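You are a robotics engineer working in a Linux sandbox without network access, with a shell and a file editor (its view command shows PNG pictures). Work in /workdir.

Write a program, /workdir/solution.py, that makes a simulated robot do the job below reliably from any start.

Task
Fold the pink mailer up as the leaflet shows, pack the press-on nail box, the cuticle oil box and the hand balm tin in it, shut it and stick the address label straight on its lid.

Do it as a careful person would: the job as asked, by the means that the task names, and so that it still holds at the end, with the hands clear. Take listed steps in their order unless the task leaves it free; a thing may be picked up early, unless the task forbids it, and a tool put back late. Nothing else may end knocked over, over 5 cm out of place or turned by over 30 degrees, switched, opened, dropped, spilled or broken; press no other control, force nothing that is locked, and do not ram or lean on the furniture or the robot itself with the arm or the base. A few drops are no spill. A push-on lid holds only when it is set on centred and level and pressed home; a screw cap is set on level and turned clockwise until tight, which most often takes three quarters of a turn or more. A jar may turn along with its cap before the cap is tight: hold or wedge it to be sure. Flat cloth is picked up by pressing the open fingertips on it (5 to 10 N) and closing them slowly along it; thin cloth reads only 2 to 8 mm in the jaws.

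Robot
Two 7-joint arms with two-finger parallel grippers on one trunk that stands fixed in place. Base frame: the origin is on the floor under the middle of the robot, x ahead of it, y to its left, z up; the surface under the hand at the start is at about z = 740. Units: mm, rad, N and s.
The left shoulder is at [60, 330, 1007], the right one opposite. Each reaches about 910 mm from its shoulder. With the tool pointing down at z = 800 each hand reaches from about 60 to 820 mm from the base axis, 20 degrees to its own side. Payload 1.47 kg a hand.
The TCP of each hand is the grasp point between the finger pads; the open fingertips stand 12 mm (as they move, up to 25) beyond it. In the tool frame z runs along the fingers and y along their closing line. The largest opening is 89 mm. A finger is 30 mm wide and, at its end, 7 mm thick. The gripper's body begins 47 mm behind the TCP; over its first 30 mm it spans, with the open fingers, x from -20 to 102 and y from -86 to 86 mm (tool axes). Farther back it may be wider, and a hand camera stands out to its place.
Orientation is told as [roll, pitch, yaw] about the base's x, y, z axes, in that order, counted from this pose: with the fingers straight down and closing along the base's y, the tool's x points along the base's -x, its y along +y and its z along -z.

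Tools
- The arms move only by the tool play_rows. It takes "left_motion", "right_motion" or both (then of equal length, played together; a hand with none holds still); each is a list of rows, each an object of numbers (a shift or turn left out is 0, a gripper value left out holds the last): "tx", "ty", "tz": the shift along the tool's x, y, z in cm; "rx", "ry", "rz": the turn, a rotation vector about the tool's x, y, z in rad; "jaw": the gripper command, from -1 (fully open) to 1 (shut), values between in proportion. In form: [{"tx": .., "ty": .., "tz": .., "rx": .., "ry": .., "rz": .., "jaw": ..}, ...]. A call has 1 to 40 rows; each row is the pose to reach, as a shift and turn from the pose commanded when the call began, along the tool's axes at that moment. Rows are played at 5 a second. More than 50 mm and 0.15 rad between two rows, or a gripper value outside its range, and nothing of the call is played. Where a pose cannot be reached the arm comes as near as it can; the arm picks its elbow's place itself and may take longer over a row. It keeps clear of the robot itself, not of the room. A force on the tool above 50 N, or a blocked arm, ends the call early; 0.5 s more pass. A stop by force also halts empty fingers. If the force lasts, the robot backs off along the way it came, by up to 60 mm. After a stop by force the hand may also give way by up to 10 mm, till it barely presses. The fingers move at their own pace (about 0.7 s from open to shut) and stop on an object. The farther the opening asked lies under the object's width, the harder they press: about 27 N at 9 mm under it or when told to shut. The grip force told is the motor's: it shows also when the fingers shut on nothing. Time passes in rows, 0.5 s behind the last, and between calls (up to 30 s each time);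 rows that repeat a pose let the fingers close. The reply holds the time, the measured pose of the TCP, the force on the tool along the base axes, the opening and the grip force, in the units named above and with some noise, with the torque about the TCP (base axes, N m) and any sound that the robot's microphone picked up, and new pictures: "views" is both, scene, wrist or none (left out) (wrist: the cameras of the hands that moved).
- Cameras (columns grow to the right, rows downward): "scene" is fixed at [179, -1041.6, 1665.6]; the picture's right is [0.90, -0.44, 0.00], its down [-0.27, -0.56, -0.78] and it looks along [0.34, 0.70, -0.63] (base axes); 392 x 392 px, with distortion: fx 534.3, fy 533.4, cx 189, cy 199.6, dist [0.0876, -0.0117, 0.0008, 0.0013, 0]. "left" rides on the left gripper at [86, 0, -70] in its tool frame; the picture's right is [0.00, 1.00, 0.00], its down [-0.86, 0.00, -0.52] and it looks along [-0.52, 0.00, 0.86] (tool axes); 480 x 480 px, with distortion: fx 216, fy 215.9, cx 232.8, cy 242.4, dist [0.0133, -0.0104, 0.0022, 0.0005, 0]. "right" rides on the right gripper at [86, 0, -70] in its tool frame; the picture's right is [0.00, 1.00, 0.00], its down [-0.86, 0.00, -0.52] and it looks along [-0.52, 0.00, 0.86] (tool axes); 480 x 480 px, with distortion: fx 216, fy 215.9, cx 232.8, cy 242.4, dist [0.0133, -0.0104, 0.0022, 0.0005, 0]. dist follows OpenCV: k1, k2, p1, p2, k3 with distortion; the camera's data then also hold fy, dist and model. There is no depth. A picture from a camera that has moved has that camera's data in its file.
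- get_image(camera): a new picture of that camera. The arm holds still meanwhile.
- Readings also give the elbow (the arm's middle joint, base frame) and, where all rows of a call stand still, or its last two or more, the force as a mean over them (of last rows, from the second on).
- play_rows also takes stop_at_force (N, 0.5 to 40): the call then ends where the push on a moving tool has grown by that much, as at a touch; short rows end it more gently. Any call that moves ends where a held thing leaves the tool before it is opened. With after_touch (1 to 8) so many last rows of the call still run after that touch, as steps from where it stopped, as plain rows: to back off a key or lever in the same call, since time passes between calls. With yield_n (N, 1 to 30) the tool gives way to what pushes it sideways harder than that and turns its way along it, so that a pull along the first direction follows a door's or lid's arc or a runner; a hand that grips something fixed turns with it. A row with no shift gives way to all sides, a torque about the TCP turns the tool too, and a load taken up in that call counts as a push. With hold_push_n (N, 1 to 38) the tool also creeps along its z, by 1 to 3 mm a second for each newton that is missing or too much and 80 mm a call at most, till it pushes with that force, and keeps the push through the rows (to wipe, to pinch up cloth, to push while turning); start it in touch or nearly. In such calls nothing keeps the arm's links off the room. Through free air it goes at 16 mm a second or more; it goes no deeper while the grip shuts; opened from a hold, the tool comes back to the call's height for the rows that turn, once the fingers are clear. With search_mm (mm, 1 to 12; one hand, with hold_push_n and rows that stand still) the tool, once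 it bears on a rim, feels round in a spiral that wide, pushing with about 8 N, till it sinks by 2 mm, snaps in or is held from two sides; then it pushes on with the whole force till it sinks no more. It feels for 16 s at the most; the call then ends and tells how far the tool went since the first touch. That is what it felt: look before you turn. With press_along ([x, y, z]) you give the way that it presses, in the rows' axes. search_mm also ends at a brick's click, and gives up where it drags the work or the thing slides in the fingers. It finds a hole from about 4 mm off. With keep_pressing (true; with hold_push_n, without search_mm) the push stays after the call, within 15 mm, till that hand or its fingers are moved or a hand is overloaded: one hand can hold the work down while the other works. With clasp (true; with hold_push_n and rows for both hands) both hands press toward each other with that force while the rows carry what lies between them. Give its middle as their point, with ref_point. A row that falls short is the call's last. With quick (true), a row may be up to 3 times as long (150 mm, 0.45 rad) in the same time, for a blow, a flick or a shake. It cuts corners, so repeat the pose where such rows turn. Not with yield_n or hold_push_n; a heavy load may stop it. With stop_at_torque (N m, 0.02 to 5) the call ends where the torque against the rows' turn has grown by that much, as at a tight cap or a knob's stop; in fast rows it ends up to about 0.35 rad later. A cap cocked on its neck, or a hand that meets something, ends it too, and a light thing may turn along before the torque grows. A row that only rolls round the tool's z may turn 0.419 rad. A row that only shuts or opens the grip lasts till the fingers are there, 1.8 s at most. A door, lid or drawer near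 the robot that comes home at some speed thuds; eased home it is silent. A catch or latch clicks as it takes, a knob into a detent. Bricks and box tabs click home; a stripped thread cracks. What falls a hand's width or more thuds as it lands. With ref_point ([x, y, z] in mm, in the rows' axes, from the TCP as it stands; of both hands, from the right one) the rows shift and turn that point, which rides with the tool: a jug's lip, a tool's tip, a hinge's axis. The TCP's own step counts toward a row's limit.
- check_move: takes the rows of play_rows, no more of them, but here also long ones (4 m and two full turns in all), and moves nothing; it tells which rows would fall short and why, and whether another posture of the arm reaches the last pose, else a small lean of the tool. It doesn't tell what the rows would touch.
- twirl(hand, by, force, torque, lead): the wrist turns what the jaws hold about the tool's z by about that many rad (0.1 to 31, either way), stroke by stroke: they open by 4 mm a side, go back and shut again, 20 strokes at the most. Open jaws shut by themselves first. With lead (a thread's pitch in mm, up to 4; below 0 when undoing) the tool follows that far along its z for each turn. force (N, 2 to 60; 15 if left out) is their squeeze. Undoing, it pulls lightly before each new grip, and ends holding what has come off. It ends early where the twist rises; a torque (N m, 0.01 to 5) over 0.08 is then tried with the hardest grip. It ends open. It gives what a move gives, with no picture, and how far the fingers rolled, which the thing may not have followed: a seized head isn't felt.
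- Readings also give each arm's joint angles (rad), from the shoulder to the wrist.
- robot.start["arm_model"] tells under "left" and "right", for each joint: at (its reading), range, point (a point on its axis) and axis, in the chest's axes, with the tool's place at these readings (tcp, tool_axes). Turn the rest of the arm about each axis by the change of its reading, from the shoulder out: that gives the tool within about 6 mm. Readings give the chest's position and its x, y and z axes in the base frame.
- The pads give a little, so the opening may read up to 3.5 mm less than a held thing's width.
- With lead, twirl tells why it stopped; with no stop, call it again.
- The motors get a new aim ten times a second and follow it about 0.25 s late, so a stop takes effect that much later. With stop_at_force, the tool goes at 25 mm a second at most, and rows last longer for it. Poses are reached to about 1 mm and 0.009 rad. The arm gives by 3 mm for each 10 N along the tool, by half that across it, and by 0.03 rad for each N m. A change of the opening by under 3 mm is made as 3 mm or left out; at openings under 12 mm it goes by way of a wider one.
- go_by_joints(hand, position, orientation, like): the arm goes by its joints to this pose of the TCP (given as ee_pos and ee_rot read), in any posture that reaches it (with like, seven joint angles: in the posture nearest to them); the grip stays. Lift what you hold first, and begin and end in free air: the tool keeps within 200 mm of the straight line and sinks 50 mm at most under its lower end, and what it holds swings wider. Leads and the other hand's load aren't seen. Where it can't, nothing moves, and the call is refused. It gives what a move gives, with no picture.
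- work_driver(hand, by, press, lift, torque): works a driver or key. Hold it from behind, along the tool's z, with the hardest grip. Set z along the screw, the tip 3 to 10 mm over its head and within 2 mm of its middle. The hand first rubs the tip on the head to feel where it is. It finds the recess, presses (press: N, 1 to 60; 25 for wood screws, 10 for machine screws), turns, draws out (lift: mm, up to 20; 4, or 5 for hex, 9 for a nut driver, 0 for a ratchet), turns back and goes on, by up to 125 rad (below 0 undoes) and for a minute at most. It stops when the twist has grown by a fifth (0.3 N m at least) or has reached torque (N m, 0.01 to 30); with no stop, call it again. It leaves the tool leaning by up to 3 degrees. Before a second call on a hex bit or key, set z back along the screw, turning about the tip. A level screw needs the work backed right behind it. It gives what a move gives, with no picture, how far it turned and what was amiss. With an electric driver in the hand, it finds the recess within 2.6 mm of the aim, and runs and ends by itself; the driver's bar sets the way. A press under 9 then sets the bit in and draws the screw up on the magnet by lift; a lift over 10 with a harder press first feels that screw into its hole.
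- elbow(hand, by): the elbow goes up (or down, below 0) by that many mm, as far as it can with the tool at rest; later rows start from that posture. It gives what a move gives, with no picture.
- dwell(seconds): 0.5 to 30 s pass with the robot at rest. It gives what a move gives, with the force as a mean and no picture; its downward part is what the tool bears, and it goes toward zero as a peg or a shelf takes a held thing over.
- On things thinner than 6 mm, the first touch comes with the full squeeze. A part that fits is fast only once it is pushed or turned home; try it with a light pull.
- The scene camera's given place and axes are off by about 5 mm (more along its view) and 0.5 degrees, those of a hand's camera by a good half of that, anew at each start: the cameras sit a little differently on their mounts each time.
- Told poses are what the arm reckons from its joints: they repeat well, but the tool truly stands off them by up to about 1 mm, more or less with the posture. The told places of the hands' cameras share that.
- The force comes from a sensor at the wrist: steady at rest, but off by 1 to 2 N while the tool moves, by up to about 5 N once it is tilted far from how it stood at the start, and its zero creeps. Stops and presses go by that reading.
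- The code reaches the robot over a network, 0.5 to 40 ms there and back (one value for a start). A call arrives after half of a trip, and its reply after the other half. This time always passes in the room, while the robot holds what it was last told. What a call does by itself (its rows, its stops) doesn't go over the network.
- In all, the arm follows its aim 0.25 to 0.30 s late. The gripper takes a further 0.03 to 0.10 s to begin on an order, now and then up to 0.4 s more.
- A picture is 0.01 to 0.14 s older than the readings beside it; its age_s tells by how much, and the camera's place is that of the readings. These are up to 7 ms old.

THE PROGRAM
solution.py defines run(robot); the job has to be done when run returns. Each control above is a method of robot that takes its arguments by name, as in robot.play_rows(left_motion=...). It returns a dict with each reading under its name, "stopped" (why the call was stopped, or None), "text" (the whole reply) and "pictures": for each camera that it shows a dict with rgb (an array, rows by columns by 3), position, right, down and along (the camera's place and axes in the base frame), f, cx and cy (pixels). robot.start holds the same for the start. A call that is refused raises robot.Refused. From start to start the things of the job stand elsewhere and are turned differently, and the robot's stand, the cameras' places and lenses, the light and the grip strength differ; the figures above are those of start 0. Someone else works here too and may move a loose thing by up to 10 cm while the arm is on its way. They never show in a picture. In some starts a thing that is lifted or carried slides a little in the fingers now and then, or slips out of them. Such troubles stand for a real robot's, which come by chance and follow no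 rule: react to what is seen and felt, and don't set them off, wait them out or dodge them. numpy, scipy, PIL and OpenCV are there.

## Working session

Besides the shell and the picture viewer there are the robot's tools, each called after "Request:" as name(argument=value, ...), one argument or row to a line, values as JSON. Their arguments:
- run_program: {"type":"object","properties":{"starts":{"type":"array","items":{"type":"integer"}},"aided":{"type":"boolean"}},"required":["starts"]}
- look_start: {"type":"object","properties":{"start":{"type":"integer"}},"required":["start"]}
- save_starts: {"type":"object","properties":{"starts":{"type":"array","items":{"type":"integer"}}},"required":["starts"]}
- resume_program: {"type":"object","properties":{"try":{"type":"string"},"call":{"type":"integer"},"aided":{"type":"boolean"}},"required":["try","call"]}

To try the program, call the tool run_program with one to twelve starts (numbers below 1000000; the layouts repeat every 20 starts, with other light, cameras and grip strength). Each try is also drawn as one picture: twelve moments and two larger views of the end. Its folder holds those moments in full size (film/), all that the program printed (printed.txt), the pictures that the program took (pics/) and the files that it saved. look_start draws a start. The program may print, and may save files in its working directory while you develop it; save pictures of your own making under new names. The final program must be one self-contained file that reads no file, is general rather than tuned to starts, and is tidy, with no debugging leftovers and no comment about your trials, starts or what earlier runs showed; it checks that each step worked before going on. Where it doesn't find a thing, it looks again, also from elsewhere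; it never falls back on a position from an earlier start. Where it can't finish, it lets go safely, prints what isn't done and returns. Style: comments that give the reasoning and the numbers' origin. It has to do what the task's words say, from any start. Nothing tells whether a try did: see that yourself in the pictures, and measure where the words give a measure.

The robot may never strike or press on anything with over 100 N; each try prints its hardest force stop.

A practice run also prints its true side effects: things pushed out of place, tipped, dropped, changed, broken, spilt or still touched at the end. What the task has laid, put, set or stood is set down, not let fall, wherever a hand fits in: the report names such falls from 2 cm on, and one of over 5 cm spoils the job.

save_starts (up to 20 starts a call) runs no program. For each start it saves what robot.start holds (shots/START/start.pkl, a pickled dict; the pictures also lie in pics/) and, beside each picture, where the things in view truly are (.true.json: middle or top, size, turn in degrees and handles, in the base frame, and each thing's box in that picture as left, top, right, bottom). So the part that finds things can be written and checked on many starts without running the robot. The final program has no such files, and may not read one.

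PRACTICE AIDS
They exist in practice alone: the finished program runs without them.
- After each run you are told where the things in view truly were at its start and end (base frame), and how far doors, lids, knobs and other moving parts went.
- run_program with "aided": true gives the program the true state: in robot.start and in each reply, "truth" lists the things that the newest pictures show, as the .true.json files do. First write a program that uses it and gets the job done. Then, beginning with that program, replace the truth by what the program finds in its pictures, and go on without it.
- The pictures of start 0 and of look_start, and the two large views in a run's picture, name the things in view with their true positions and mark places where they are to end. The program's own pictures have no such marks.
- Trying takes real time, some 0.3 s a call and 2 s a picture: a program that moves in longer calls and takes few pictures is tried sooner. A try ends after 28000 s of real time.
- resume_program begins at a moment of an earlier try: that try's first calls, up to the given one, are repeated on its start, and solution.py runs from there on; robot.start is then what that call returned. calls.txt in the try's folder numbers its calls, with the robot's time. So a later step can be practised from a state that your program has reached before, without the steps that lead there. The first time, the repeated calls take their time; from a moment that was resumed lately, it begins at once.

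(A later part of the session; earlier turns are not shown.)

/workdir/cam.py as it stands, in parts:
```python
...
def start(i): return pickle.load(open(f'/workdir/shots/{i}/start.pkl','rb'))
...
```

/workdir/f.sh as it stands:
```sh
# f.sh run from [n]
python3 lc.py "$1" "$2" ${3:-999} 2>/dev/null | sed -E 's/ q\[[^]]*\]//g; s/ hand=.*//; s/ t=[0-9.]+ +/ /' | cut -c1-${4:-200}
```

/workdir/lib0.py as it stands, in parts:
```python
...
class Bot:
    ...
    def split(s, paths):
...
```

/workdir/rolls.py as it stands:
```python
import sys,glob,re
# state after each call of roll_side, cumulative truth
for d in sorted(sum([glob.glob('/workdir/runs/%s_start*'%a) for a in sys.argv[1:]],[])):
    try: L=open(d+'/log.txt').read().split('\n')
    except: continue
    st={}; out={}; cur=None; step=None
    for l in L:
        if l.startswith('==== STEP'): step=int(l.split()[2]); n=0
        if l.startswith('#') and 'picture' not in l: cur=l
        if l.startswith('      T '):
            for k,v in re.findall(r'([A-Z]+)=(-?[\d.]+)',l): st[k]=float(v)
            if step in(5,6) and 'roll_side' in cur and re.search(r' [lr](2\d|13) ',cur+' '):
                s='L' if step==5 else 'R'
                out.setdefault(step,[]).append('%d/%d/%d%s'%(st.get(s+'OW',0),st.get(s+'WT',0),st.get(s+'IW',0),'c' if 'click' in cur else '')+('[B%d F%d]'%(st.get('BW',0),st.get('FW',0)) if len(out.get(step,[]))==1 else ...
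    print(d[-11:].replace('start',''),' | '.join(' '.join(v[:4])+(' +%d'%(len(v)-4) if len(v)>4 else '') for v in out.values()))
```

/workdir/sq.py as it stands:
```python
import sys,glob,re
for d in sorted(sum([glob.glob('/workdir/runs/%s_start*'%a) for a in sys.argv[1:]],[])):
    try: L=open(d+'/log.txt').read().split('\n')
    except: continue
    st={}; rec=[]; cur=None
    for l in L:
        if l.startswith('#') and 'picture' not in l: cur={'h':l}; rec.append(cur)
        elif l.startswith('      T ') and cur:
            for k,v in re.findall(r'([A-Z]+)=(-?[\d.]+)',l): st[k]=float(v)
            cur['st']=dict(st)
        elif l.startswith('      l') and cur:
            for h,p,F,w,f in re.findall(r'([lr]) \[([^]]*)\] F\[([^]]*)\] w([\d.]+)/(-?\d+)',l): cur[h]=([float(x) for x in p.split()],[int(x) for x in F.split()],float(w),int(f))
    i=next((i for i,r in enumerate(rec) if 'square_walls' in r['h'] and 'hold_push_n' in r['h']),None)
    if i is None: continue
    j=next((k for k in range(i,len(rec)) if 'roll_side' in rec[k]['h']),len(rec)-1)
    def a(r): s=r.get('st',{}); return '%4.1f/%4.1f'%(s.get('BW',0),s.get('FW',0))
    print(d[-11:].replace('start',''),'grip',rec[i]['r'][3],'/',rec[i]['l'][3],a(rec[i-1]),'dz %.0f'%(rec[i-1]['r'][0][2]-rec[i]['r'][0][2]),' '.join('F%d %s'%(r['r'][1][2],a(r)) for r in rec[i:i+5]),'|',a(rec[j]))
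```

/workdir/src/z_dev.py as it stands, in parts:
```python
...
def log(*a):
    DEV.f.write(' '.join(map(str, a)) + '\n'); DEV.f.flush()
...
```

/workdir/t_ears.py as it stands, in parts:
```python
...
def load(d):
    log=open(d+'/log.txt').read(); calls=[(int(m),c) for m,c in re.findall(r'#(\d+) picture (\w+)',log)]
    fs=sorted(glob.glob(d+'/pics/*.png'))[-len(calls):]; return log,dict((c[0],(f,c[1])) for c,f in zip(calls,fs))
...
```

```bash
cd /workdir; python3 sq.py 078; python3 rolls.py 078; grep -h EARS runs/078_*/log.txt | tr '\n' ' '; echo; sh f.sh 078_83 "==== STEP 5" 48 210
```

```text
78_100 grip 25 / 25 66.8/87.8 dz 28 F29 91.5/90.4 F38 91.3/88.3 F11 90.8/87.9 F11 90.4/87.3 F11 90.3/87.3 | 89.9/86.6
78_101 grip 25 / 25 67.2/87.9 dz 25 F27 89.6/92.3 F38 91.8/89.4 F12 91.4/89.0 F10 91.1/88.6 F11 91.1/88.6 | 90.8/88.3
78_104 grip 25 / 25 67.5/88.2 dz 27 F30 91.2/91.3 F36 91.1/88.7 F11 90.7/88.3 F10 89.8/87.2 F12 89.7/87.1 | 88.7/87.0
078_83 grip 23 / 23 35.4/88.6 dz 21 F29 35.5/92.3 F37 35.5/90.2 F12 35.5/89.7 F12 35.5/89.4 F12 35.5/89.3 | 35.5/89.2
078_85 grip 26 / 25 67.6/88.6 dz 26 F30 92.3/92.0 F36 91.8/89.2 F12 91.4/88.7 F12 90.9/88.2 F11 90.9/88.2 | 90.5/87.9
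078_87 grip 25 / 25 68.0/87.9 dz 25 F26 90.8/92.3 F37 91.8/89.1 F10 91.3/88.6 F10 91.2/88.5 F10 91.1/88.4 | 90.8/87.9
078_88 grip 26 / 26 67.6/88.5 dz 28 F31 92.1/91.3 F37 91.7/88.6 F10 91.2/88.2 F10 90.4/87.2 F11 90.3/87.1 | 89.8/87.0
078_90 grip 25 / 25 67.2/88.2 dz 26 F33 90.0/91.2 F36 89.8/88.5 F12 89.4/88.2 F12 88.8/87.5 F12 88.8/87.5 | 88.6/87.4
078_92 grip 24 / 25 68.0/88.4 dz 27 F26 91.2/92.3 F10 90.5/90.8 F6 90.4/90.7 F7 90.4/90.7 F7 90.4/90.7 | 89.9/88.0
078_96 grip 26 / 26 68.7/88.5 dz 26 F33 92.3/91.4 F36 91.7/88.8 F11 91.3/88.3 F11 90.6/87.5 F9 90.6/87.4 | 90.5/87.3
078_98 grip 25 / 25 67.5/88.1 dz 27 F33 91.5/91.8 F36 91.2/88.8 F11 90.8/88.4 F11 90.2/87.6 F11 90.2/87.6 | 90.0/87.4
078_99 grip 25 / 25 68.2/88.8 dz 25 F28 91.1/92.3 F35 91.7/89.2 F9 91.3/88.8 F10 91.0/88.4 F9 91.0/88.4 | 90.6/88.0
78_100 46/48/5 88/98/57[B89 F86] 89/79/99 89/80/98c | 46/48/5 90/99/54[B87 F86] 88/94/60 89/78/100
78_101 46/49/5 89/98/58[B89 F87] 89/72/100 89/78/101 | 46/48/5 90/99/55[B89 F88] 88/91/63 89/79/99
78_104 47/49/5 90/99/56[B88 F87] 88/91/67 89/78/100 | 46/49/5 90/98/55[B87 F87] 88/86/70 89/78/100
078_83 46/20/39 90/31/112[B35 F89] 88/38/116 89/42/119
078_85 46/48/5 90/99/56[B89 F87] 88/88/69 89/79/100 | 46/48/5 90/98/56[B87 F87] 88/89/66 89/78/100
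078_87 46/49/5 89/98/59[B90 F87] 88/81/78 89/78/100 | 46/49/4 89/98/56[B87 F88] 88/83/74 89/78/101
078_88 46/48/5 89/98/58[B88 F87] 89/78/100 89/79/99 | 46/48/5 90/99/55[B87 F87] 88/90/65 89/78/100
078_90 47/49/5 90/99/57[B88 F87] 88/87/70 89/78/100 | 47/49/5 90/99/56[B87 F87] 88/90/66 89/78/100
078_92 46/49/5 89/98/58[B89 F87] 88/82/77 89/79/100 | 46/48/5 89/98/55[B87 F88] 88/82/74 89/78/100
078_96 46/49/4 89/98/61[B89 F87] 89/78/100 89/79/99 | 47/49/5 90/98/55[B88 F87] 88/88/68 89/78/100
078_98 46/48/5 89/98/59[B89 F87] 89/78/100 89/80/99 | 46/48/4 90/99/54[B87 F87] 88/90/69 89/78/101
078_99 46/49/5 88/98/58[B89 F87] 88/81/78 89/78/100 | 47/49/5 90/99/54[B88 F87] 88/95/60 89/79/100
EARS -1 [0.99, 0.978] EARS 1 [0.991, 0.957] EARS -1 [0.991, 0.972] EARS 1 [0.985, 0.951] EARS -1 [0.994, 0.982] EARS 1 [0.975, 0.942] EARS -1 [0.952, 0.951] EARS 1 [0.991, 0.955] EARS -1 [0.974, 0.967] EARS 1 [0.952, 0.919] EARS -1 [0.967, 0.952] EARS 1 [0.968, 0.933] EARS -1 [0.974, 0.949] EARS 1 [0.991, 0.96] EARS -1 [0.995, 0.976] EARS 1 [0.988, 0.954] EARS -1 [0.96, 0.939] EARS 1 [0.992, 0.96] EARS -1 [0.966, 0.95] EARS 1 [0.973, 0.938] EARS -1 [0.994, 0.978] EARS 1 [0.964, 0.932] EARS -1 [0.983, 0.969] EARS 1 [0.984, 0.948] 
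==== STEP 5 roll the left side wall call 99
ROOM [450.8 -20.  739.4]
#100 slide:761 l7   |l[393 22 799] F[0 0 1] w3.3/23 |r[421 -173 950] F[0 0 0] w88.4/0 T BW=56.3 FW=88.3 LBE=81.2 LFE=84.8 RBE=83.0 RFE=84.5 (451 -21 743 -90 1)
#101 square_walls:1036/inspect/fly r1   |r[431 -160 950] F[0 0 0] w88.4/0 T FW=88.4 (451 -20 743 -90 1)
FIT pink mailer agree 381 like 0.99 [0.99, 1.0] x=450.7 y=-20.2 yaw=-90.2 back=49.8 lid=4.1 front=89.3 ERR [-0.3 -0.2 -0.2]
#104 square_walls:1046/fly r5   |r[526 -118 854] F[0 0 0] w29.6/0 T BW=56.4 FW=88.6 L=4.4 (451 -20 742 -90 1)
#105 square_walls:1047 r7   |l[390 22 798] F[-3 1 1] w3.3/23 |r[506 -117 806] F[3 -2 5] w3.3/22 T BW=7.7 FW=89.8 RBE=90.7 (446 -22 742 -91 1)
#106 square_walls:1050 r7   |r[469 -115 792] F[2 -2 10] w3.0/23 T BW=48.8 FW=89.0 RBE=90.6 (450 -20 743 -90 1)
#107 square_walls:1051 r5   |r[482 -115 800] F[0 -1 7] w3.0/23 T BW=35.3 FW=88.9 RBE=90.4 (449 -21 743 -90 1)
#108 square_walls:1052/grip r4   |l[392 22 799] F[0 0 1] w3.3/23 |r[482 -115 800] F[0 0 0] w25.9/0 T BW=35.5 FW=88.5 RBE=83.0 (451 -20 743 -90 1)
#109 square_walls:1053 r6   |r[454 -115 791] F[0 -1 0] w3.0/23 T BW=35.4 FW=88.6 RFE=90.0
#110 square_walls:1056 r17 push=38  |l[393 23 797] F[3 2 -2] w3.7/23 |r[457 -111 770] F[1 -2 29] w3.3/23 T BW=35.5 FW=92.3 RFE=92.2 (450 -18 742 -88 0)
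#111 square_walls:1062 r13 push=35  |r[460 -110 768] F[-5 -4 37] w3.3/23 T FW=90.2 RFE=92.5 (450 -17 742 -89 0)
#112 ease:284 r1   |l[391 23 798] F[-1 3 0] w3.3/23 |r[460 -111 768] F[3 2 12] w3.3/22 T FW=89.7 RFE=92.3 (450 -19 742 -89 0)
#113 let_go:886/grip l4   |l[392 22 799] F[0 0 0] w24.8/0 T FW=89.4 RFE=92.2 (450 -19 741 -89 0)
#114 let_go:887 l2   |l[392 46 864] F[0 0 0] w24.8/0 T FW=89.3 RFE=92.1
#115 square_walls:1069/inspect/hover/fly l6   |l[421 270 994] F[0 0 0] w88.4/0 T L=27.9
#116 square_walls:1069/inspect/hover/turn:261 go_by_joints 
#117 square_walls:1069/inspect/fly l4   |l[430 120 949] F[0 1 0] w88.4/0 T (450 -19 742 -89 0)
FIT pink mailer agree 456 like 0.98 [0.97, 0.99] x=449.4 y=-17.8 yaw=-89.4 back=87.6 lid=-10.5 ERR [-0.6  1.2 -0.4]
#120 lean_lid_back:1082/fly l4   |l[458 32 948] F[0 1 1] w0.0/20
#121 lean_lid_back:1083 l17   |l[461 32 920] F[0 0 0] w0.0/21 T LBE=81.1 (450 -19 741 -89 0)
#122 roll_side:1099/inspect/fly l4   |l[428 122 950] F[0 1 0] w88.8/0
FIT pink mailer agree 561 like 0.98 [0.97, 0.98] x=449.3 y=-17.4 yaw=-89.5 back=87.1 lid=-5.5 front=83.3 ERR [-0.7  1.6 -0.5]
#125 roll_side:1106/fly l7   |l[432 262 847] F[0 0 0] w0.0/21
#126 roll_side:1110 l5r5   |l[432 205 766] F[0 0 0] w0.0/20 |r[460 -113 769] F[1 -1 15] w3.3/23 T BW=35.4 LIW=5.3 LOW=10.5 LWT=6.0 RBE=82.9 RFE=91.7 (449 -19 742 -89 0)
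#127 roll_side:1112 l29   |l[433 176 835] F[0 1 0] w0.0/21 T LFE=85.7 LIW=39.3 LOW=46.9 LWT=20.7 RFE=91.6 (449 -20 741 -89 0)
#128 roll_side:1115 l25   |l[436 64 794] F[-4 5 27] w33.3/11 T LBE=90.8 LFE=90.0 LIW=112.2 LOW=90.4 LWT=31.2 RFE=91.7
#129 roll_side:1119 l13   |l[435 70 780] F[1 -2 4] w36.6/2 T LBE=88.7 LFE=89.4 LIW=116.7 LOW=88.7 LWT=38.6 RFE=91.6
#130 roll_side:1119 l13   |l[434 77 778] F[0 0 1] w35.9/0 T LBE=89.2 LFE=89.5 LIW=119.0 LOW=89.4 LWT=42.2 RFE=89.9 (448 -17 741 -89 0)
#131 roll_side:1120 l6   |l[433 78 834] F[0 1 1] w0.0/21 T LBE=81.3 LFE=85.0 LIW=83.1 LOW=35.9 LWT=24.4 RFE=89.7 (449 -17 741 -89 0)
#132 roll_side:1121/press l6 push=15 keepFalse  |l[434 75 819] F[-1 1 13] w0.0/21 T LFE=87.5 LIW=96.3 LOW=30.4 LWT=28.0
#133 roll_side:1122 l3   |l[433 79 848] F[0 0 0] w35.9/0 T LBE=81.1 LFE=84.4 LIW=65.9 LOW=33.8 LWT=20.0
TROUBLE the left wall did not lock
#136 clear_hands:720/grip l4   |l[433 79 848] F[0 0 0] w58.1/0 T LIW=59.2 LOW=32.3 LWT=17.7
#137 clear_hands:721 l2   |l[433 79 918] F[0 1 0] w58.1/0 T BW=24.4 LIW=58.4 LWT=17.5
#138 clear_hands:722/hover/fly l5   |l[418 273 994] F[0 0 0] w88.8/0 T LFE=84.6 L=28.0 RFE=89.6
#139 clear_hands:722/hover/turn:261 go_by_joints 
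#140 clear_hands:720/grip r4   |r[458 -112 770] F[0 0 0] w24.8/0 T BW=24.8 FW=39.5 L=27.9 RFE=84.5 (449 -16 741 -89 0)
#141 clear_hands:721 r2   |r[463 -114 831] F[0 0 0] w24.8/0 T (449 -16 742 -89 0)
#142 clear_hands:722/hover/fly r6   |r[422 -307 994] F[0 0 0] w88.8/0 T LOW=39.6
#143 clear_hands:722/hover/turn:261 go_by_joints 
FIT pink mailer agree 681 like 0.93 [0.93, 0.94] x=449.7 y=-15.3 yaw=-89.5 front=34.9 back=24.2 lid=28.6 ERR [ 0.7  0.7 -0.5]
==== STEP 5 roll the left side wall call 147
#148 take_wall:852/inspect/fly l4   |l[429 125 949] F[0 1 0] w88.8/0
FIT pink mailer agree 738 like 0.95 [0.95, 0.94] x=449.7 y=-14.7 yaw=-89.6 front=36.1 ERR [ 0.7  1.3 -0.6]
#151 take_wall:856/fly l4   |l[357 44 825] F[0 0 0] w69.9/0
#152 take_wall:857 l11   |l[391 24 799] F[0 1 1] w3.3/8 T BW=26.0 FW=81.2 LBE=80.9 LOW=40.7 RBE=82.7 RFE=84.4 (448 -18 750 -90 8)
```

```bash
cd /workdir; cat > bw.py <<'EOF'
import sys,glob,re
for d in sorted(sum([glob.glob('/workdir/runs/%s_start*'%a) for a in sys.argv[1:]],[])):
    out=[]; step=0
    for l in open(d+'/log.txt'):
        if l.startswith('==== STEP'): step=int(l.split()[2])
        if 'hold_push_n=38' in l: break
        if l.startswith('FIT pink') and ' back=' in l:
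            g=lambda k:float((re.findall(r' %s=(-?[\d.]+)'%k,l) or [0])[0])
            out.append('%d:%4.1f/%4.1f(%4.1f/%3.1f)'%(step,g('back'),g('lid'),g('BW'),g('L')))
    print(d[-3:],' '.join(out))
EOF
python3 bw.py 078 077 074
```

```text
t61 2:59.0/ 3.6(58.0/5.0) 3:58.9/ 3.9(59.0/5.0) 4:56.2/ 3.1(57.0/5.0) 5:52.1/ 2.5(55.0/5.0)
t62 2:59.9/ 2.6(59.0/5.0) 3:58.6/ 2.9(59.0/5.0) 4:56.2/ 2.0(56.0/5.0) 5:55.3/ 1.2(55.0/5.0)
t63 2:58.4/ 4.6(58.0/5.0) 3:58.4/ 3.9(58.0/5.0) 4:55.6/ 3.2(56.0/5.0) 5:51.7/ 2.6(55.0/5.0)
t64 2:58.7/ 4.6(59.0/5.0) 3:59.3/ 5.7(60.0/5.0) 4:56.9/ 4.5(59.0/5.0) 5:52.7/ 2.9(56.0/5.0)
t65 2:55.1/ 4.9(58.0/6.0) 3:54.9/ 4.8(59.0/7.0) 4:51.1/ 3.6(55.0/7.0) 5:47.7/ 3.3(52.0/7.0)
t66 2:58.8/ 4.9(59.0/6.0) 3:57.8/ 4.9(59.0/6.0) 4:55.6/ 4.4(57.0/6.0) 5:51.6/ 3.6(56.0/6.0)
t68 2:60.1/ 2.9(59.0/5.0) 3:59.0/ 3.2(60.0/5.0) 4:57.0/ 2.3(58.0/5.0) 5:54.2/ 1.6(56.0/4.0)
t70 2:59.0/ 4.1(59.0/5.0) 3:58.0/ 5.4(60.0/5.0) 4:53.8/ 3.9(57.0/5.0) 5:51.7/ 2.9(54.0/5.0)
t73 2:58.2/ 4.1(58.0/5.0) 3:58.5/ 3.5(58.0/5.0) 4:56.0/ 2.8(56.0/4.0) 5:53.1/ 1.9(55.0/4.0)
t76 2:59.3/ 3.2(59.0/7.0) 3:58.8/ 3.1(59.0/4.0) 4:55.9/ 2.1(57.0/4.0) 5:53.5/ 1.4(55.0/4.0)
t79 2:58.3/ 5.7(58.0/7.0) 3:56.7/ 4.9(59.0/7.0) 4:54.9/ 3.7(56.0/7.0) 5:51.7/ 2.9(54.0/7.0)
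t81 2:58.2/ 3.9(58.0/4.0) 3:59.7/ 4.8(59.0/4.0) 4:55.3/ 4.0(56.0/4.0) 5:51.7/ 3.2(54.0/4.0)
t40 2:58.0/ 5.0(58.2/7.1) 3:56.8/ 5.4(58.3/7.1) 4:53.9/ 4.5(56.4/6.9) 5:51.9/ 3.8(54.5/6.9)
t47 2:58.2/ 4.6(59.3/4.9) 3:58.9/ 4.2(59.6/4.7) 4:56.0/ 3.0(57.9/4.4) 5:53.2/ 1.9(56.2/4.4)
t58 2:58.9/ 4.5(59.2/5.3) 3:59.6/ 2.7(59.5/5.2) 4:55.6/ 2.0(56.5/5.1) 5:54.4/ 0.9(56.9/5.1)
t61 2:59.7/ 3.7(59.1/5.2) 3:59.1/ 4.2(59.6/5.0) 4:55.7/ 3.4(57.5/4.6) 5:53.3/ 2.5(56.5/4.6)
t63 2:59.3/ 4.1(59.1/5.0) 3:59.6/ 3.1(59.2/4.9) 4:56.5/ 2.5(57.1/4.7) 5:52.6/ 1.2(56.2/4.7)
t65 2:55.9/ 5.2(59.5/7.3) 3:56.7/ 4.9(59.6/7.3) 4:52.6/ 3.4(56.0/7.2) 5:48.0/ 3.2(53.4/7.2)
t68 2:59.3/ 4.2(58.8/5.2) 3:58.3/ 4.3(58.9/5.1) 4:56.1/ 4.0(57.2/5.0) 5:54.2/ 3.3(55.6/4.9)
t76 2:59.4/ 3.4(58.9/4.5) 3:58.9/ 3.0(59.0/4.5) 4:56.2/ 2.2(57.0/4.2) 5:53.5/ 1.5(56.1/4.2)
100 2:57.6/ 4.3(58.1/5.4) 3:58.0/ 4.7(58.5/5.3) 3:54.6/ 4.3(54.7/5.3) 4:52.3/ 3.8(55.5/5.1) 4:52.2/ 3.3(52.8/5.1) 5:51.8/ 2.9(53.0/5.1)
101 2:59.5/ 2.9(58.4/5.2) 3:57.8/ 3.6(58.5/5.1) 3:55.5/ 2.5(55.2/5.1) 4:54.5/ 1.1(56.4/4.9) 4:53.6/ 2.4(54.3/4.9) 5:50.2/ 1.7(54.5/4.9)
104 2:58.5/ 5.0(58.4/5.9) 3:57.9/ 4.6(58.8/5.8) 3:56.1/ 4.5(56.5/5.6) 4:54.6/ 2.8(57.7/5.5) 4:54.6/ 2.5(54.4/5.5) 5:51.2/ 1.7(54.9/5.5)
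t83 2:59.0/ 4.1(59.0/5.1) 3:57.6/ 4.8(59.4/5.0) 3:55.4/ 5.0(57.1/5.0) 4:55.5/ 4.4(57.7/4.8) 4:54.4/ 5.9(55.9/4.8) 5:49.8/ 4.1(56.3/4.8)
t85 2:59.1/ 3.3(58.5/4.4) 3:58.8/ 2.9(58.8/4.4) 3:57.0/ 1.1(55.9/4.4) 4:55.7/ 1.3(56.7/4.3) 4:56.3/ 0.8(54.5/4.3) 5:53.9/ 0.8(54.7/4.3)
t87 2:60.0/ 2.4(58.8/4.6) 3:60.0/ 1.3(58.8/4.6) 3:55.2/ 0.7(55.0/4.6) 4:53.4/ 0.3(55.2/4.6) 4:56.1/ 1.6(54.7/4.6) 5:53.2/ 0.3(54.9/4.6)
t88 2:59.7/ 3.6(59.2/5.1) 3:60.4/ 2.3(60.4/4.9) 3:57.3/ 3.0(57.0/4.9) 4:57.5/ 2.2(58.9/4.8) 4:57.7/ 3.7(56.2/4.8) 5:54.0/ 2.4(56.8/4.8)
t90 1:-1.0/ 1.2( 0.0/0.0) 2:58.7/ 4.1(58.8/5.2) 3:57.3/ 4.1(58.9/5.2) 3:55.9/ 3.1(55.7/5.1) 4:54.6/ 2.1(57.0/5.0) 4:55.7/ 3.2(55.4/5.0) 5:52.5/ 1.9(55.7/5.0)
t92 2:59.2/ 4.0(59.1/5.0) 3:59.7/ 4.0(59.3/5.0) 3:56.5/ 4.0(56.5/5.0) 4:54.8/ 4.1(56.9/4.9) 4:54.7/ 3.6(54.6/4.9) 5:52.6/ 3.2(55.3/4.9)
t96 2:59.0/ 3.9(59.3/4.5) 3:58.8/ 3.1(59.6/4.4) 3:56.4/ 1.8(55.4/4.4) 4:54.6/ 1.4(56.0/4.2) 4:55.9/ 2.1(55.4/4.2) 5:54.0/ 1.1(55.6/4.2)
t98 2:58.9/ 4.4(58.5/5.4) 3:58.3/ 4.8(58.7/5.3) 3:56.5/ 3.2(56.0/5.2) 4:55.9/ 1.9(56.7/5.1) 4:54.4/ 2.4(54.3/5.1) 5:51.9/ 1.2(54.6/5.1)
t99 2:60.1/ 3.8(59.4/5.7) 3:58.4/ 3.8(59.6/5.6) 3:56.4/ 4.6(56.7/5.6) 4:56.9/ 3.4(57.9/5.2) 4:56.1/ 2.8(55.1/5.2) 5:55.0/ 1.6(55.8/5.2)
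```

```bash
cd /workdir; for r in runs/078_*; do grep -B1 "EARS 1" $r/log.txt | grep -o "ERR \[[^]]*\]" | tr '\n' ' '; awk '/==== STEP 5/{f=1} f&&/FIT pink/{print; exit}' $r/log.txt | grep -o "ERR \[[^]]*\]"; done; sh f.sh 078_92 "==== STEP 5" 18 260; sh f.sh 078_90 "==== STEP 1" 22 260
```

```text
ERR [ 1.2 -1.4 -0.2] ERR [ 1.4 -1.9  0.1]
ERR [-0.5 -1.5 -0. ] ERR [-0.2 -2.3 -0.2]
ERR [-0.4  0.3 -0.1] ERR [-1.3 -0.4 -0. ]
ERR [-0.4  0.7 -0.7] ERR [-0.3 -0.2 -0.2]
ERR [ 1.1 -1.5 -0. ] ERR [ 0.7 -2.2 -0. ]
ERR [ 1.6 -2.2  0.2] ERR [ 0.8 -2.3 -0. ]
ERR [-2.4 -0.2 -0.2] ERR [-1.4 -0.9 -0. ]
ERR [-0.9 -0.2  0.1] ERR [-0.9 -0.4  0.2]
ERR [-0.1 -1.4  0.1] ERR [-0.2 -2.   0.1]
ERR [ 0.5 -0.7  0.1] ERR [-0.5 -2.1  0.1]
ERR [ 1.8 -0.9 -0.1] ERR [ 0.9 -1.1 -0. ]
ERR [-0.4  0.5  0.1] ERR [0.4 0.4 0.1]
==== STEP 5 roll the left side wall call 100
ROOM [417.5 -95.  740.2]
#101 slide:761 l6   |l[359 -55 800] F[1 0 1] w3.2/24 |r[380 -270 950] F[0 0 0] w88.8/0 T BW=55.0 FW=88.6 LBE=82.7 LFE=83.7 RBE=83.8 RFE=83.0 (418 -94 742 -90 1)
#102 square_walls:1036/inspect/hover/fly r3   |r[388 -386 996] F[0 0 0] w88.8/0 T BW=55.1
#103 square_walls:1036/inspect/hover/turn:261 go_by_joints 
#104 square_walls:1036/inspect/fly r4   |r[397 -235 951] F[0 0 0] w88.8/0 T BW=55.3 FW=88.6
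FIT pink mailer agree 402 like 0.99 [0.99, 1.0] x=417.8 y=-96.0 yaw=-89.9 back=52.6 lid=3.2 front=88.6 ERR [-0.2 -2.   0.1]
#107 square_walls:1046/fly r5   |r[488 -193 855] F[1 -1 0] w30.0/0 T BW=55.6 FW=88.7 L=4.5
#108 square_walls:1047 r7   |r[469 -190 803] F[0 1 0] w3.2/24 T BW=55.4 FW=88.4 RBE=89.4 RFE=82.9 (418 -95 743 -90 1)
#109 square_walls:1050 r7   |l[358 -55 799] F[2 -3 0] w3.2/24 |r[434 -190 787] F[-2 3 1] w3.2/24 T BW=90.7 FW=88.5 (418 -95 742 -90 1)
#110 square_walls:1051 r5   |r[448 -190 797] F[-1 2 1] w3.2/24 T BW=75.2 FW=88.3 (418 -95 743 -90 1)
#111 square_walls:1052/grip r4   |l[358 -55 800] F[0 0 0] w3.2/24 |r[449 -191 797] F[0 0 0] w25.9/0 T BW=69.0 FW=88.9 RBE=83.9 (417 -94 743 -90 1)
#112 square_walls:1053 r6   |r[423 -191 796] F[0 0 3] w3.2/24 T BW=68.0 FW=88.4 RBE=88.2 RFE=88.1 (418 -95 742 -90 1)
#113 square_walls:1056 r17 push=38  |l[360 -54 798] F[5 -3 -2] w3.5/25 |r[424 -187 769] F[0 1 26] w3.2/24 T BW=91.2 FW=92.3 RBE=89.8 RFE=90.1 (418 -92 742 -89 0)
#114 square_walls:1062 r13 push=35 !! stopped in row 8 (right hand): the force on the tool passed its limit at 62 N (the readings are from after the stop) |l[360 -54 798] F[0 0 0] w2.7/24 |r[422 -187 769] F[-4 -1 10] w3.2/24 T BW=90.5 FW=90.8 RBE=90.2 RFE=90.4
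TROUBLE a move was stopped: stopped in row 8 (right hand): the force on the tool passed its limit at 62 N (the readings are from after the stop); the commanded pose is now the measured one
#117 clear_hands:720/grip l4   |l[360 -54 798] F[0 0 0] w24.8/0 |r[422 -187 769] F[-2 0 6] w3.2/24 T BW=90.4 FW=90.7 RBE=90.3 (419 -92 741 -89 0)
#118 clear_hands:721 l2   |l[360 -29 864] F[0 0 0] w24.8/0
==== STEP 1 raise the front wall call 17
ROOM [ 513.7 -115.   739.5]
#18 push_to_edge:824/fly l5r5   |l[714 18 886] F[0 0 1] w0.0/23 |r[592 -301 884] F[0 0 0] w0.0/22 T (592 -117 741 -112 0)
FIT pink mailer agree 954 like 0.99 [0.99, 0.99] x=591.0 y=-117.6 yaw=-112.2 ERR [-1.  -0.6 -0.2] 
#21 push_to_edge:828 l3r3  !! stopped in row 3 (left hand): the force on the tool passed its limit at 50 N (the readings are from after the stop) |l[712 20 766] F[-1 0 2] w0.0/0 |r[590 -304 769] F[0 0 0] w0.0/23 T (591 -117 741 -112 0)
TROUBLE a move was stopped: stopped in row 3 (left hand): the force on the tool passed its limit at 50 N (the readings are from after the stop); the commanded pose is now the measured one
#24 clear_hands:720/grip l4   |l[714 20 768] F[0 0 3] w22.0/0 T (589 -117 742 -111 0)
#25 clear_hands:721 l2   |l[697 18 834] F[0 0 1] w22.0/0 T (587 -117 742 -110 0)
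#26 clear_hands:722/hover/fly l5   |l[672 163 993] F[0 0 0] w88.7/0
#27 clear_hands:720/grip r4   |r[591 -304 769] F[0 0 0] w22.0/0 T (584 -115 742 -111 0)
#28 clear_hands:721 r2   |r[594 -295 839] F[0 0 0] w22.0/0
#29 clear_hands:722/hover/fly r5   |r[454 -374 995] F[0 0 0] w88.7/0
FIT pink mailer agree 1377 like 0.98 [0.96, 0.99] x=583.2 y=-115.3 yaw=-111.2 front=1.1 back=-1.0 lid=1.2 ERR [-0.8 -0.3 -0.2] 
==== STEP 1 raise the front wall call 33
ROOM [ 513.7 -115.   739.5]
#34 push_to_edge:824/fly l5r5   |l[706 22 883] F[0 0 0] w0.0/23 |r[588 -300 885] F[0 0 0] w0.0/20
FIT pink mailer agree 1011 like 0.99 [0.99, 0.99] x=583.6 y=-115.4 yaw=-111.2 ERR [-0.4 -0.4 -0.2] 
#37 push_to_edge:828 l3r3   |l[708 21 766] F[0 0 0] w0.0/22 |r[587 -300 768] F[0 0 0] w0.0/20
#38 push_to_edge:831 l18r18 push=4  |l[578 56 766] F[3 -1 5] w0.0/22 |r[577 -286 766] F[1 -2 4] w0.0/20 T (515 -116 742 -90 0)
#39 push_to_edge:832 l4r4   |l[580 56 881] F[0 0 -1] w0.0/23 |r[580 -286 881] F[0 0 -1] w0.0/20 T (514 -116 742 -90 0)
FIT pink mailer agree 981 like 0.99 [0.99, 0.99] x=513.0 y=-116.2 yaw=-89.7 ERR [-1.  -0.2  0.3] 
ROOM [ 513.7 -115.   739.5]
```

```bash
cd /workdir; for r in 078_start92 077_start47 078_start99 078_start98 078_start100 078_start96 078_start88; do echo $r; grep -A1 -E "hold_push_n=3[58]" runs/$r/log.txt | grep -v "^--" | sed -E 's/.*( r \[.*)/\1/' | cut -c1-150; done; python3 - <<'EOF'
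import pickle,numpy as np
s=pickle.load(open('/workdir/shots/0/start.pkl','rb'))
print(np.degrees(s['arm_model']['right']['range']).round())
EOF
```

```text
078_start92
#113 roll_left_side:1145/square_walls:1056 t=204.4  r17 hold_push_n=38 
 r [ 424 -187  769] F[ 0  1 26] w3.2/24 q[ -52   24   69  145  -49   31 -123]
#114 roll_left_side:1145/square_walls:1062 t=206.3  r13 hold_push_n=35 !! stopped in row 8 (right hand): the force on the tool passed its limit at 62 
 r [ 422 -187  769] F[-4 -1 10] w3.2/24 q[ -51   19   67  148  -52   25 -119]
#147 roll_left_side:1145/square_walls:1056 t=258.0  r17 hold_push_n=38 
 r [ 458 -171  769] F[-3 -2 30] w3.2/24 q[ -44   30   63  137  -52   35 -121]
#148 roll_left_side:1145/square_walls:1062 t=261.2  r13 hold_push_n=35 
 r [ 461 -171  768] F[-8 -4 39] w3.2/24 q[ -42   35   63  131  -44   45 -128]
077_start47
#108 roll_left_side:1132/square_walls:1048 t=212.9  r30 hold_push_n=38 
 r [ 430 -157  768] F[-8 -4 38] w3.2/25 q[ -51   46   75  135  -59   52 -115]
#148 roll_left_side:1132/square_walls:1048 t=282.5  r30 hold_push_n=38 !! stopped in row 17 (right hand): the force on the tool passed its limit at 56
 r [ 419 -160  769] F[-1 -1  4] w3.2/25 q[ -42   18   62  147  -51   24 -115]
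#181 roll_left_side:1132/square_walls:1048 t=337.6  r30 hold_push_n=38 
 r [ 430 -159  768] F[-8 -6 40] w3.2/25 q[ -42   29   63  137  -42   39 -126]
078_start99
#112 roll_left_side:1145/square_walls:1056 t=202.3  r17 hold_push_n=38 
 r [ 457 -233  770] F[-1 -2 28] w3.2/25 q[ -59   29   68  141  -54   34 -128]
#113 roll_left_side:1145/square_walls:1062 t=205.5  r13 hold_push_n=35 
 r [ 461 -234  768] F[-6 -3 35] w3.2/26 q[ -55   35   67  134  -46   45 -134]
078_start98
#112 roll_left_side:1145/square_walls:1056 t=204.0  r17 hold_push_n=38 
 r [ 454 -136  768] F[-4 -4 33] w3.1/25 q[ -43   39   68  134  -60   43 -112]
#113 roll_left_side:1145/square_walls:1062 t=207.2  r13 hold_push_n=35 
 r [ 457 -136  768] F[-8 -4 36] w2.8/25 q[ -41   43   67  128  -52   50 -118]
078_start100
#113 roll_left_side:1145/square_walls:1056 t=209.6  r17 hold_push_n=38 
 r [ 459 -172  768] F[-2  2 29] w3.1/25 q[ -46   32   65  137  -54   37 -120]
#114 roll_left_side:1145/square_walls:1062 t=212.7  r13 hold_push_n=35 
 r [ 462 -172  768] F[-9 -1 38] w2.8/25 q[ -44   36   64  131  -47   46 -126]
078_start96
#110 roll_left_side:1145/square_walls:1056 t=204.9  r17 hold_push_n=38 
 r [ 406 -117  769] F[-3 -4 33] w3.2/26 q[ -48   46   78  140  -70   50 -100]
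#111 roll_left_side:1145/square_walls:1062 t=208.1  r13 hold_push_n=35 
 r [ 409 -117  768] F[-7 -3 36] w3.2/25 q[ -46   49   76  134  -61   55 -107]
078_start88
#112 roll_left_side:1145/square_walls:1056 t=210.4  r17 hold_push_n=38 
 r [ 457 -193  768] F[-2 -2 31] w3.2/26 q[ -50   31   66  139  -54   36 -122]
#113 roll_left_side:1145/square_walls:1062 t=213.6  r13 hold_push_n=35 
 r [ 460 -193  767] F[-7 -3 37] w3.2/25 q[ -47   36   65  133  -47   45 -129]
[[-175.  175.]
 [-116.  118.]
 [-175.  175.]
 [  -3.  181.]
 [-175.  175.]
 [ -95.  178.]
 [-175.  175.]]
```

```bash
cd /workdir; sh f.sh 078_87 "==== STEP 10" 75 250; cat goods_in.py | head -20
```

```text
==== STEP 10 shut the lid call 247
#248 shut_lid:1451/hover/fly l7   |l[421 264 994] F[0 0 0] w88.9/0 |r[535 -180 927] F[0 0 0] w45.6/0 T BW=90.3 L=-4.4 RBE=89.5 RFE=89.5 RIW=92.3 RLW=103.4 ROW=89.5 RWT=87.0 TF=76.7 (454 -27 741 -90 0)
#249 shut_lid:1452/inspect/fly r7   |r[429 -166 949] F[0 0 0] w88.9/0 T FW=89.4
FIT pink mailer agree 774 like 0.96 [0.96, 0.94] x=454.9 y=-27.8 yaw=-90.4 back=89.7 lid=-3.5 flap=77.9 wing-1=94.8 wing+1=99.8 ERR [ 0.9 -0.8 -0.4]
#252 shut_lid:1459 r2   |r[429 -166 999] F[0 0 0] w88.9/0 T LLW=91.4
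#253 shut_lid:1460/fly r5   |r[508 -38 977] F[0 0 0] w83.9/0 T LWT=87.5
#254 shut_lid:1462 r23   |r[438 -38 834] F[1 1 4] w71.4/4 T BW=91.3 LLW=91.2 L=63.5 RLW=103.2 TF=114.4 (453 -27 741 -90 0)
#255 shut_lid:1463 r11 stop_at_force=15 !! stopped in row 3 (right hand): the held thing left the tool |r[421 -38 835] F[-1 1 4] w62.8/3 T L=72.5 TF=105.2 (445 -27 741 -91 0)
#256 shut_lid:1463 r9 stop_at_force=15  |r[420 -38 821] F[-1 -2 9] w68.6/13 T FW=89.5 L=81.4 TF=100.2 (445 -27 741 -90 0)
#257 shut_lid:1468 r3  !! stopped in row 3 (right hand): the held thing left the tool |r[419 -38 831] F[-1 0 2] w63.2/0 T L=77.5 TF=99.5
#258 shut_lid:1468 r1   T L=77.0 TF=99.8
#259 lid_is_home:1436 r5   |r[424 -36 850] F[-2 -3 18] w48.4/26 T BW=90.1 L=69.2 RLW=103.1 TF=115.8 (442 -26 747 -91 5)
#260 lid_is_home:1438/press r6 push=8 keepFalse  |r[421 -36 853] F[-2 0 9] w48.4/27 T BW=90.0 L=62.2 (442 -26 742 -91 0)
#261 lid_is_home:1439 r8   |r[421 -37 863] F[-2 1 6] w42.1/27 T L=57.0 (442 -26 741 -91 0)
#262 lid_is_home:1440 r1 stop_at_force=1.5 !! stopped in row 1 (right hand): touch |r[421 -37 866] F[-2 0 6] w40.2/28 T BW=90.1 L=55.4 (442 -26 742 -91 0)
#263 lid_is_home:1438/press r6 push=18 keepFalse  |r[422 -37 859] F[-2 -2 13] w39.8/26 T BW=90.0 L=66.1 (442 -26 747 -91 5)
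#264 lid_is_home:1439 r8   |r[420 -36 866] F[-2 0 6] w36.7/26 T BW=89.9 L=57.9 (442 -26 742 -90 1)
#265 lid_is_home:1440 r2 stop_at_force=1.5 !! stopped in row 1 (right hand): touch |r[421 -36 869] F[-3 -1 6] w35.1/22 T BW=89.8 L=56.0 TF=115.7 (443 -26 742 -91 0)
#266 lid_is_home:1444 r4   |r[421 -36 874] F[-1 0 4] w32.8/27 T BW=90.3 L=52.7 TF=115.8 (443 -26 741 -91 0)
#267 lid_is_home:1445 r2  !! stopped in row 2 (right hand): the held thing left the tool |r[421 -37 932] F[0 0 0] w0.0/18 T BW=90.6 L=37.4 TF=78.1 (432 -28 741 -90 0)
#268 lid_is_home:1445 r1   |r[421 -37 935] F[0 0 0] w0.0/22 T TF=76.9
TROUBLE the lid did not stay shut
#271 clear_hands:722/hover/fly l1   |l[426 263 994] F[-1 0 0] w88.9/0
#272 clear_hands:722/hover/fly r7   |r[423 -318 995] F[0 0 1] w88.9/0 T LFE=89.5 LIW=91.8 LOW=89.5
SEARCH pink mailer score 0.78 moved [-24.   0.] ERR [-1.1  0.2 -0.4] ([432.0, -28.0, 741.0], 0)
FIT pink mailer agree 555 like 0.94 [0.93, 0.95] x=432.0 y=-27.3 yaw=-90.3 front=88.5 back=89.0 lid=39.0 ERR [-0.   0.7 -0.3]
==== STEP 9 fold the lid's flaps call 276
#277 crease_lid:1392/hover/fly l1   |l[403 263 994] F[-1 0 0] w88.9/0
#278 crease_lid:1393/inspect/fly r4   |r[411 -167 950] F[0 0 0] w88.9/0
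FIT pink mailer agree 489 like 0.88 [0.85, 0.95] x=431.8 y=-28.7 yaw=-90.3 back=89.5 lid=38.6 ERR [-0.2 -0.7 -0.3]
#281 fold_wing:1374/fly r7   |r[520 -190 928] F[0 1 1] w40.2/0
#282 fold_wing:1375 r19   |r[490 -110 879] F[0 0 1] w0.0/23
#283 release_lid:1349/grip r4   |r[490 -110 879] F[0 0 0] w30.0/0
#284 release_lid:1350 r2   |r[490 -175 943] F[0 0 1] w30.0/0
#285 fold_wing:1372/fly r2   |r[521 -216 945] F[0 0 0] w0.0/22
#286 fold_wing:1373 r24   |r[466 -208 935] F[0 0 1] w0.0/23
#287 fold_wing:1374/fly r5   |r[520 -190 928] F[0 0 1] w40.2/0
#288 fold_wing:1375 r19   |r[490 -110 878] F[0 0 1] w0.0/21
#289 release_lid:1349/grip r4   |r[490 -110 878] F[0 0 0] w30.0/0
#290 release_lid:1350 r2   |r[490 -173 943] F[0 0 1] w30.0/0
#291 fold_wing:1372/fly r2   |r[521 -216 944] F[0 0 1] w0.0/23
#292 fold_wing:1373 r24   |r[466 -208 934] F[0 0 0] w0.0/23
#293 fold_wing:1374/fly r5   |r[520 -191 928] F[0 0 1] w40.2/0
#294 fold_wing:1375 r19   |r[490 -110 879] F[0 0 0] w0.0/23
#295 release_lid:1349/grip r4   |r[490 -110 879] F[0 0 1] w30.0/0
#296 release_lid:1350 r2   |r[490 -174 942] F[0 0 1] w30.0/0
TROUBLE the lid's wing could not be squeezed flat
#299 clear_hands:722/hover/fly l1  
#300 clear_hands:722/hover/fly r6   |r[400 -319 994] F[0 0 0] w88.5/0
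FIT pink mailer agree 555 like 0.94 [0.94, 0.93] x=432.6 y=-30.4 yaw=-90.1 front=87.9 back=90.2 lid=52.4 ERR [ 0.6 -2.4 -0.1]
==== STEP 9 fold the lid's flaps call 304
#305 crease_lid:1392/hover/fly l1   |l[403 260 994] F[0 1 0] w88.9/0
#306 crease_lid:1393/inspect/fly r4   |r[413 -172 950] F[0 0 1] w88.5/0
FIT pink mailer agree 486 like 0.9 [0.87, 0.96] x=432.6 y=-29.6 yaw=-90.3 back=90.1 lid=53.5 ERR [ 0.6 -1.6 -0.3]
#309 hold_lid:1341/fly l6   |l[494 114 945] F[-2 0 0] w39.8/0 T LBE=89.5
#310 hold_lid:1342 l2   |l[494 50 882] F[-2 1 -1] w39.8/0
#311 hold_lid:1343/grip l5   |l[494 50 881] F[-2 1 0] w0.0/23
TROUBLE the lid could not be gripped
#314 clear_hands:720/grip l4   |l[494 50 881] F[-2 1 0] w21.8/0
#315 clear_hands:721 l2   |l[494 100 931] F[-2 1 0] w21.8/0
#316 clear_hands:722/hover/fly l6   |l[404 261 994] F[0 1 0] w88.9/0
#317 clear_hands:722/hover/fly r4   |r[402 -320 994] F[0 0 1] w88.5/0
FIT pink mailer agree 576 like 0.94 [0.95, 0.93] x=432.9 y=-30.1 yaw=-90.3 front=87.4 back=90.4 lid=53.0 ERR [ 0.9 -2.1 -0.3]
==== STEP 9 fold the lid's flaps call 321
#322 crease_lid:1392/hover/fly l1  
#323 crease_lid:1393/inspect/fly r4   |r[412 -170 950] F[0 0 1] w88.5/0
FIT pink mailer agree 504 like 0.89 [0.86, 0.96] x=432.4 y=-29.9 yaw=-90.6 back=90.0 lid=53.8 ERR [ 0.4 -1.9 -0.6]
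#326 hold_lid:1341/fly l6   |l[495 113 945] F[-2 1 0] w39.8/0
#327 hold_lid:1342 l2   |l[494 50 881] F[-2 1 -1] w39.8/0
#328 hold_lid:1343/grip l5   |l[494 49 882] F[-2 1 0] w0.0/23
TROUBLE the lid could not be gripped
#331 clear_hands:720/grip l4   |l[494 49 882] F[-2 1 0] w21.8/0
#332 clear_hands:721 l2   |l[495 98 931] F[-2 1 0] w21.8/0
#333 clear_hands:722/hover/fly l6   |l[406 259 996] F[-1 0 0] w88.9/0
#334 clear_hands:722/hover/fly r4   |r[399 -320 995] F[0 0 1] w88.5/0
# goods_in.py run call: where the goods lie in the tray at the mailer fit nearest that call
import sys,glob,re,json,pickle
exec(''.join(open(f).read() for f in sorted(glob.glob('/workdir/src/[a-y]_*.py'))))
d=sorted(glob.glob('/workdir/runs/'+sys.argv[1].replace('_','_start')))[-1]
log=open(d+'/log.txt').read(); calls=[int(m) for m in re.findall(r'#(\d+) picture',log)]
fs=sorted(glob.glob(d+'/pics/*.png'))[-len(calls):]
fits=[f for f in pickle.load(open(d+'/fits.pkl','rb')) if f[1]=='pink mailer']
for step in sys.argv[2:]:
    c0=int(re.search(r'==== STEP %s .* call (\d+)'%step,log).group(1))
    n,_,m,vs=next(f for f in fits if f[0]>c0)
    ims=[]
    for k,(pos,mount) in enumerate(vs):
        f=fs[calls.index(n-len(vs)+1+k)]; cam=json.load(open(f[:-4]+'.json')); cam['rgb']=cv2.imread(f)[...,::-1]
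        v=View(cam,mount); box=frame_of(m)
        u,vv=np.meshgrid(np.arange(-110,110,.5),np.arange(75,-75,-.5))
        P=np.c_[u.ravel(),vv.ravel(),np.full(u.size,CARD+18)]@box.R.T+box.origin
        px=v.project(P).reshape(*u.shape,2); im=sample(cam['rgb'][...,::-1],px).astype(np.uint8)
        for x in (-76,76,-91,91): cv2.line(im,(2*(x+110),0),(2*(x+110),300),(255,255,255),1)
        for g in GOODS:
            mk=sample(v.mask(g.colour),px)>.5; mk&=(abs(u)<92)&(abs(vv)<58)
```

```bash
cd /workdir; for s in 87 88 96 99 100 104 85 92 98 90; do echo "== $s"; sh f.sh 078_$s "==== STEP 10" 9 220 | grep -E "FIT|shut_lid:146[23]" ; done; ls runs/078_start87/film | head -30
```

```text
== 87
FIT pink mailer agree 774 like 0.96 [0.96, 0.94] x=454.9 y=-27.8 yaw=-90.4 back=89.7 lid=-3.5 flap=77.9 wing-1=94.8 wing+1=99.8 ERR [ 0.9 -0.8 -0.4]
#254 shut_lid:1462 r23   |r[438 -38 834] F[1 1 4] w71.4/4 T BW=91.3 LLW=91.2 L=63.5 RLW=103.2 TF=114.4 (453 -27 741 -90 0)
#255 shut_lid:1463 r11 stop_at_force=15 !! stopped in row 3 (right hand): the held thing left the tool |r[421 -38 835] F[-1 1 4] w62.8/3 T L=72.5 TF=105.2 (445 -27 741 -91 0)
#256 shut_lid:1463 r9 stop_at_force=15  |r[420 -38 821] F[-1 -2 9] w68.6/13 T FW=89.5 L=81.4 TF=100.2 (445 -27 741 -90 0)
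== 88
FIT pink mailer agree 768 like 0.99 [0.99, 0.98] x=460.2 y=-113.3 yaw=-90.1 back=89.7 lid=-1.3 flap=78.1 wing-1=97.7 wing+1=100.5 ERR [-0.8  0.7 -0.1]
#256 shut_lid:1462 r23   |r[444 -123 837] F[0 1 7] w71.3/5 T BW=91.3 LLW=91.2 L=61.8 RLW=103.2 TF=115.7 (457 -114 741 -90 0)
#257 shut_lid:1463 r11 stop_at_force=15  |r[425 -123 822] F[0 0 7] w62.0/2 T BW=91.0 L=89.3 TF=90.3 (452 -114 741 -90 0)
== 96
FIT pink mailer agree 780 like 0.97 [0.98, 0.96] x=432.4 y=17.5 yaw=-90.6 back=89.4 lid=-3.2 flap=77.9 wing-1=99.3 wing+1=98.8 ERR [ 0.4 -0.5  0.4]
#253 shut_lid:1462 l23   |l[415 28 837] F[2 0 5] w72.0/5 T BW=91.3 LLW=92.0 L=60.5 RLW=103.2 TF=114.7 (429 18 741 -91 0)
#254 shut_lid:1463 l11 stop_at_force=15  |l[397 28 821] F[1 1 6] w63.4/2 T FW=89.1 L=88.3 TF=91.3 (426 19 741 -91 0)
== 99
FIT pink mailer agree 660 like 0.97 [0.96, 0.97] x=412.1 y=-149.4 yaw=-89.7 back=90.2 lid=-5.2 flap=77.7 wing-1=96.0 wing+1=99.5 ERR [0.1 0.6 0.3]
#256 shut_lid:1462 r23   |r[395 -160 835] F[1 0 4] w71.3/5 T BW=91.3 FW=89.5 LLW=92.0 L=61.9 RLW=103.2 RWT=90.3 TF=115.7 (409 -150 741 -90 0)
#257 shut_lid:1463 r11 stop_at_force=15 !! stopped in row 3 (right hand): the held thing left the tool |r[378 -160 836] F[-1 1 3] w62.4/2 T L=71.1 TF=102.4 (403 -150 741 -90 0)
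#258 shut_lid:1463 r9 stop_at_force=15  |r[378 -160 820] F[0 -1 7] w68.0/9 T L=82.5 TF=97.6 (404 -150 741 -90 0)
== 100
FIT pink mailer agree 645 like 0.97 [0.99, 0.96] x=457.6 y=-114.3 yaw=-89.1 back=89.3 lid=-2.7 flap=77.8 wing-1=96.2 wing+1=99.6 ERR [ 0.6  0.7 -0.1]
#255 shut_lid:1462 r23   |r[440 -124 837] F[0 0 6] w71.8/7 T BW=91.3 LLW=91.5 L=60.1 RLW=103.2 TF=115.7 (453 -115 741 -89 0)
#256 shut_lid:1463 r11 stop_at_force=15  |r[422 -124 821] F[0 0 5] w63.3/1 T FW=89.1 L=88.6 TF=91.0 (449 -114 741 -89 0)
== 104
FIT pink mailer agree 684 like 0.98 [0.97, 0.98] x=449.8 y=-171.4 yaw=-89.1 back=90.4 lid=-1.9 flap=77.6 wing-1=94.3 wing+1=99.3 ERR [-0.2  0.6 -0.1]
#257 shut_lid:1462 r23   |r[432 -182 835] F[-1 -1 4] w69.5/4 T BW=91.3 LLW=92.2 L=63.4 RLW=103.3 TF=115.1 (447 -172 741 -89 0)
#258 shut_lid:1463 r11 stop_at_force=15  |r[414 -182 821] F[0 -1 5] w64.8/2 T FW=89.2 L=86.3 TF=93.1 (442 -172 741 -89 0)
== 85
FIT pink mailer agree 699 like 0.96 [0.96, 0.98] x=454.6 y=-59.8 yaw=-89.8 back=90.1 lid=-3.6 flap=77.9 wing-1=95.9 wing+1=99.3 ERR [ 0.6 -0.8  0.2]
#253 shut_lid:1462 r23   |r[438 -69 838] F[-1 0 6] w71.5/7 T BW=91.3 LLW=92.0 L=59.2 RLW=103.3 RWT=90.0 TF=115.7 (450 -58 741 -90 0)
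#254 shut_lid:1463 r11 stop_at_force=15  |r[420 -70 822] F[0 -1 4] w65.1/1 T FW=89.1 L=87.7 RLW=103.2 TF=91.9 (447 -59 741 -90 0)
== 92
FIT pink mailer agree 807 like 0.97 [0.97, 0.96] x=457.7 y=-113.6 yaw=-90.0 back=89.2 lid=-2.3 flap=78.0 wing-1=94.8 wing+1=100.4 ERR [-0.3 -0.6  0. ]
#303 shut_lid:1462 r23   |r[440 -124 836] F[1 0 4] w70.7/4 T BW=91.3 LLW=91.9 L=62.0 RLW=103.2 TF=115.5 (454 -113 741 -90 0)
#304 shut_lid:1463 r11 stop_at_force=15  |r[421 -125 821] F[-1 0 6] w64.5/3 T FW=89.3 L=85.6 TF=93.8 (448 -114 741 -90 0)
== 98
FIT pink mailer agree 786 like 0.98 [0.98, 0.97] x=409.6 y=-59.8 yaw=-90.0 back=89.5 lid=-2.9 flap=77.8 wing-1=96.1 wing+1=99.9 ERR [ 0.6  0.2 -0. ]
#255 shut_lid:1462 r23   |r[392 -70 837] F[1 0 5] w71.7/6 T BW=91.3 LLW=91.9 L=60.6 RLW=103.2 ROW=89.6 TF=115.7 (405 -60 741 -90 0)
#256 shut_lid:1463 r11 stop_at_force=15  |r[374 -70 821] F[1 0 5] w63.6/2 T FW=89.1 L=87.8 TF=91.8 (401 -60 741 -90 0)
== 90
FIT pink mailer agree 693 like 0.97 [0.97, 0.96] x=503.3 y=-156.1 yaw=-89.8 back=90.5 lid=-1.6 flap=78.2 wing-1=96.4 wing+1=100.6 ERR [ 0.3 -0.1  0.2]
#269 shut_lid:1462 r23   |r[485 -166 835] F[-2 -1 4] w70.8/3 T BW=91.3 LLW=91.9 L=64.7 RLW=103.3 TF=111.4 (502 -156 741 -90 0)
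#270 shut_lid:1463 r11 stop_at_force=15 !! stopped in row 11 (right hand): touch |r[467 -166 822] F[-1 -1 2] w64.4/0 T BW=90.9 FW=89.5 L=88.7 RLW=103.2 TF=90.9 (498 -157 741 -90 0)
00_0s.png
01_32s.png
02_64s.png
03_88s.png
04_119s.png
05_151s.png
06_204s.png
07_257s.png
08_319s.png
09_399s.png
10_493s.png
11_595s.png
```

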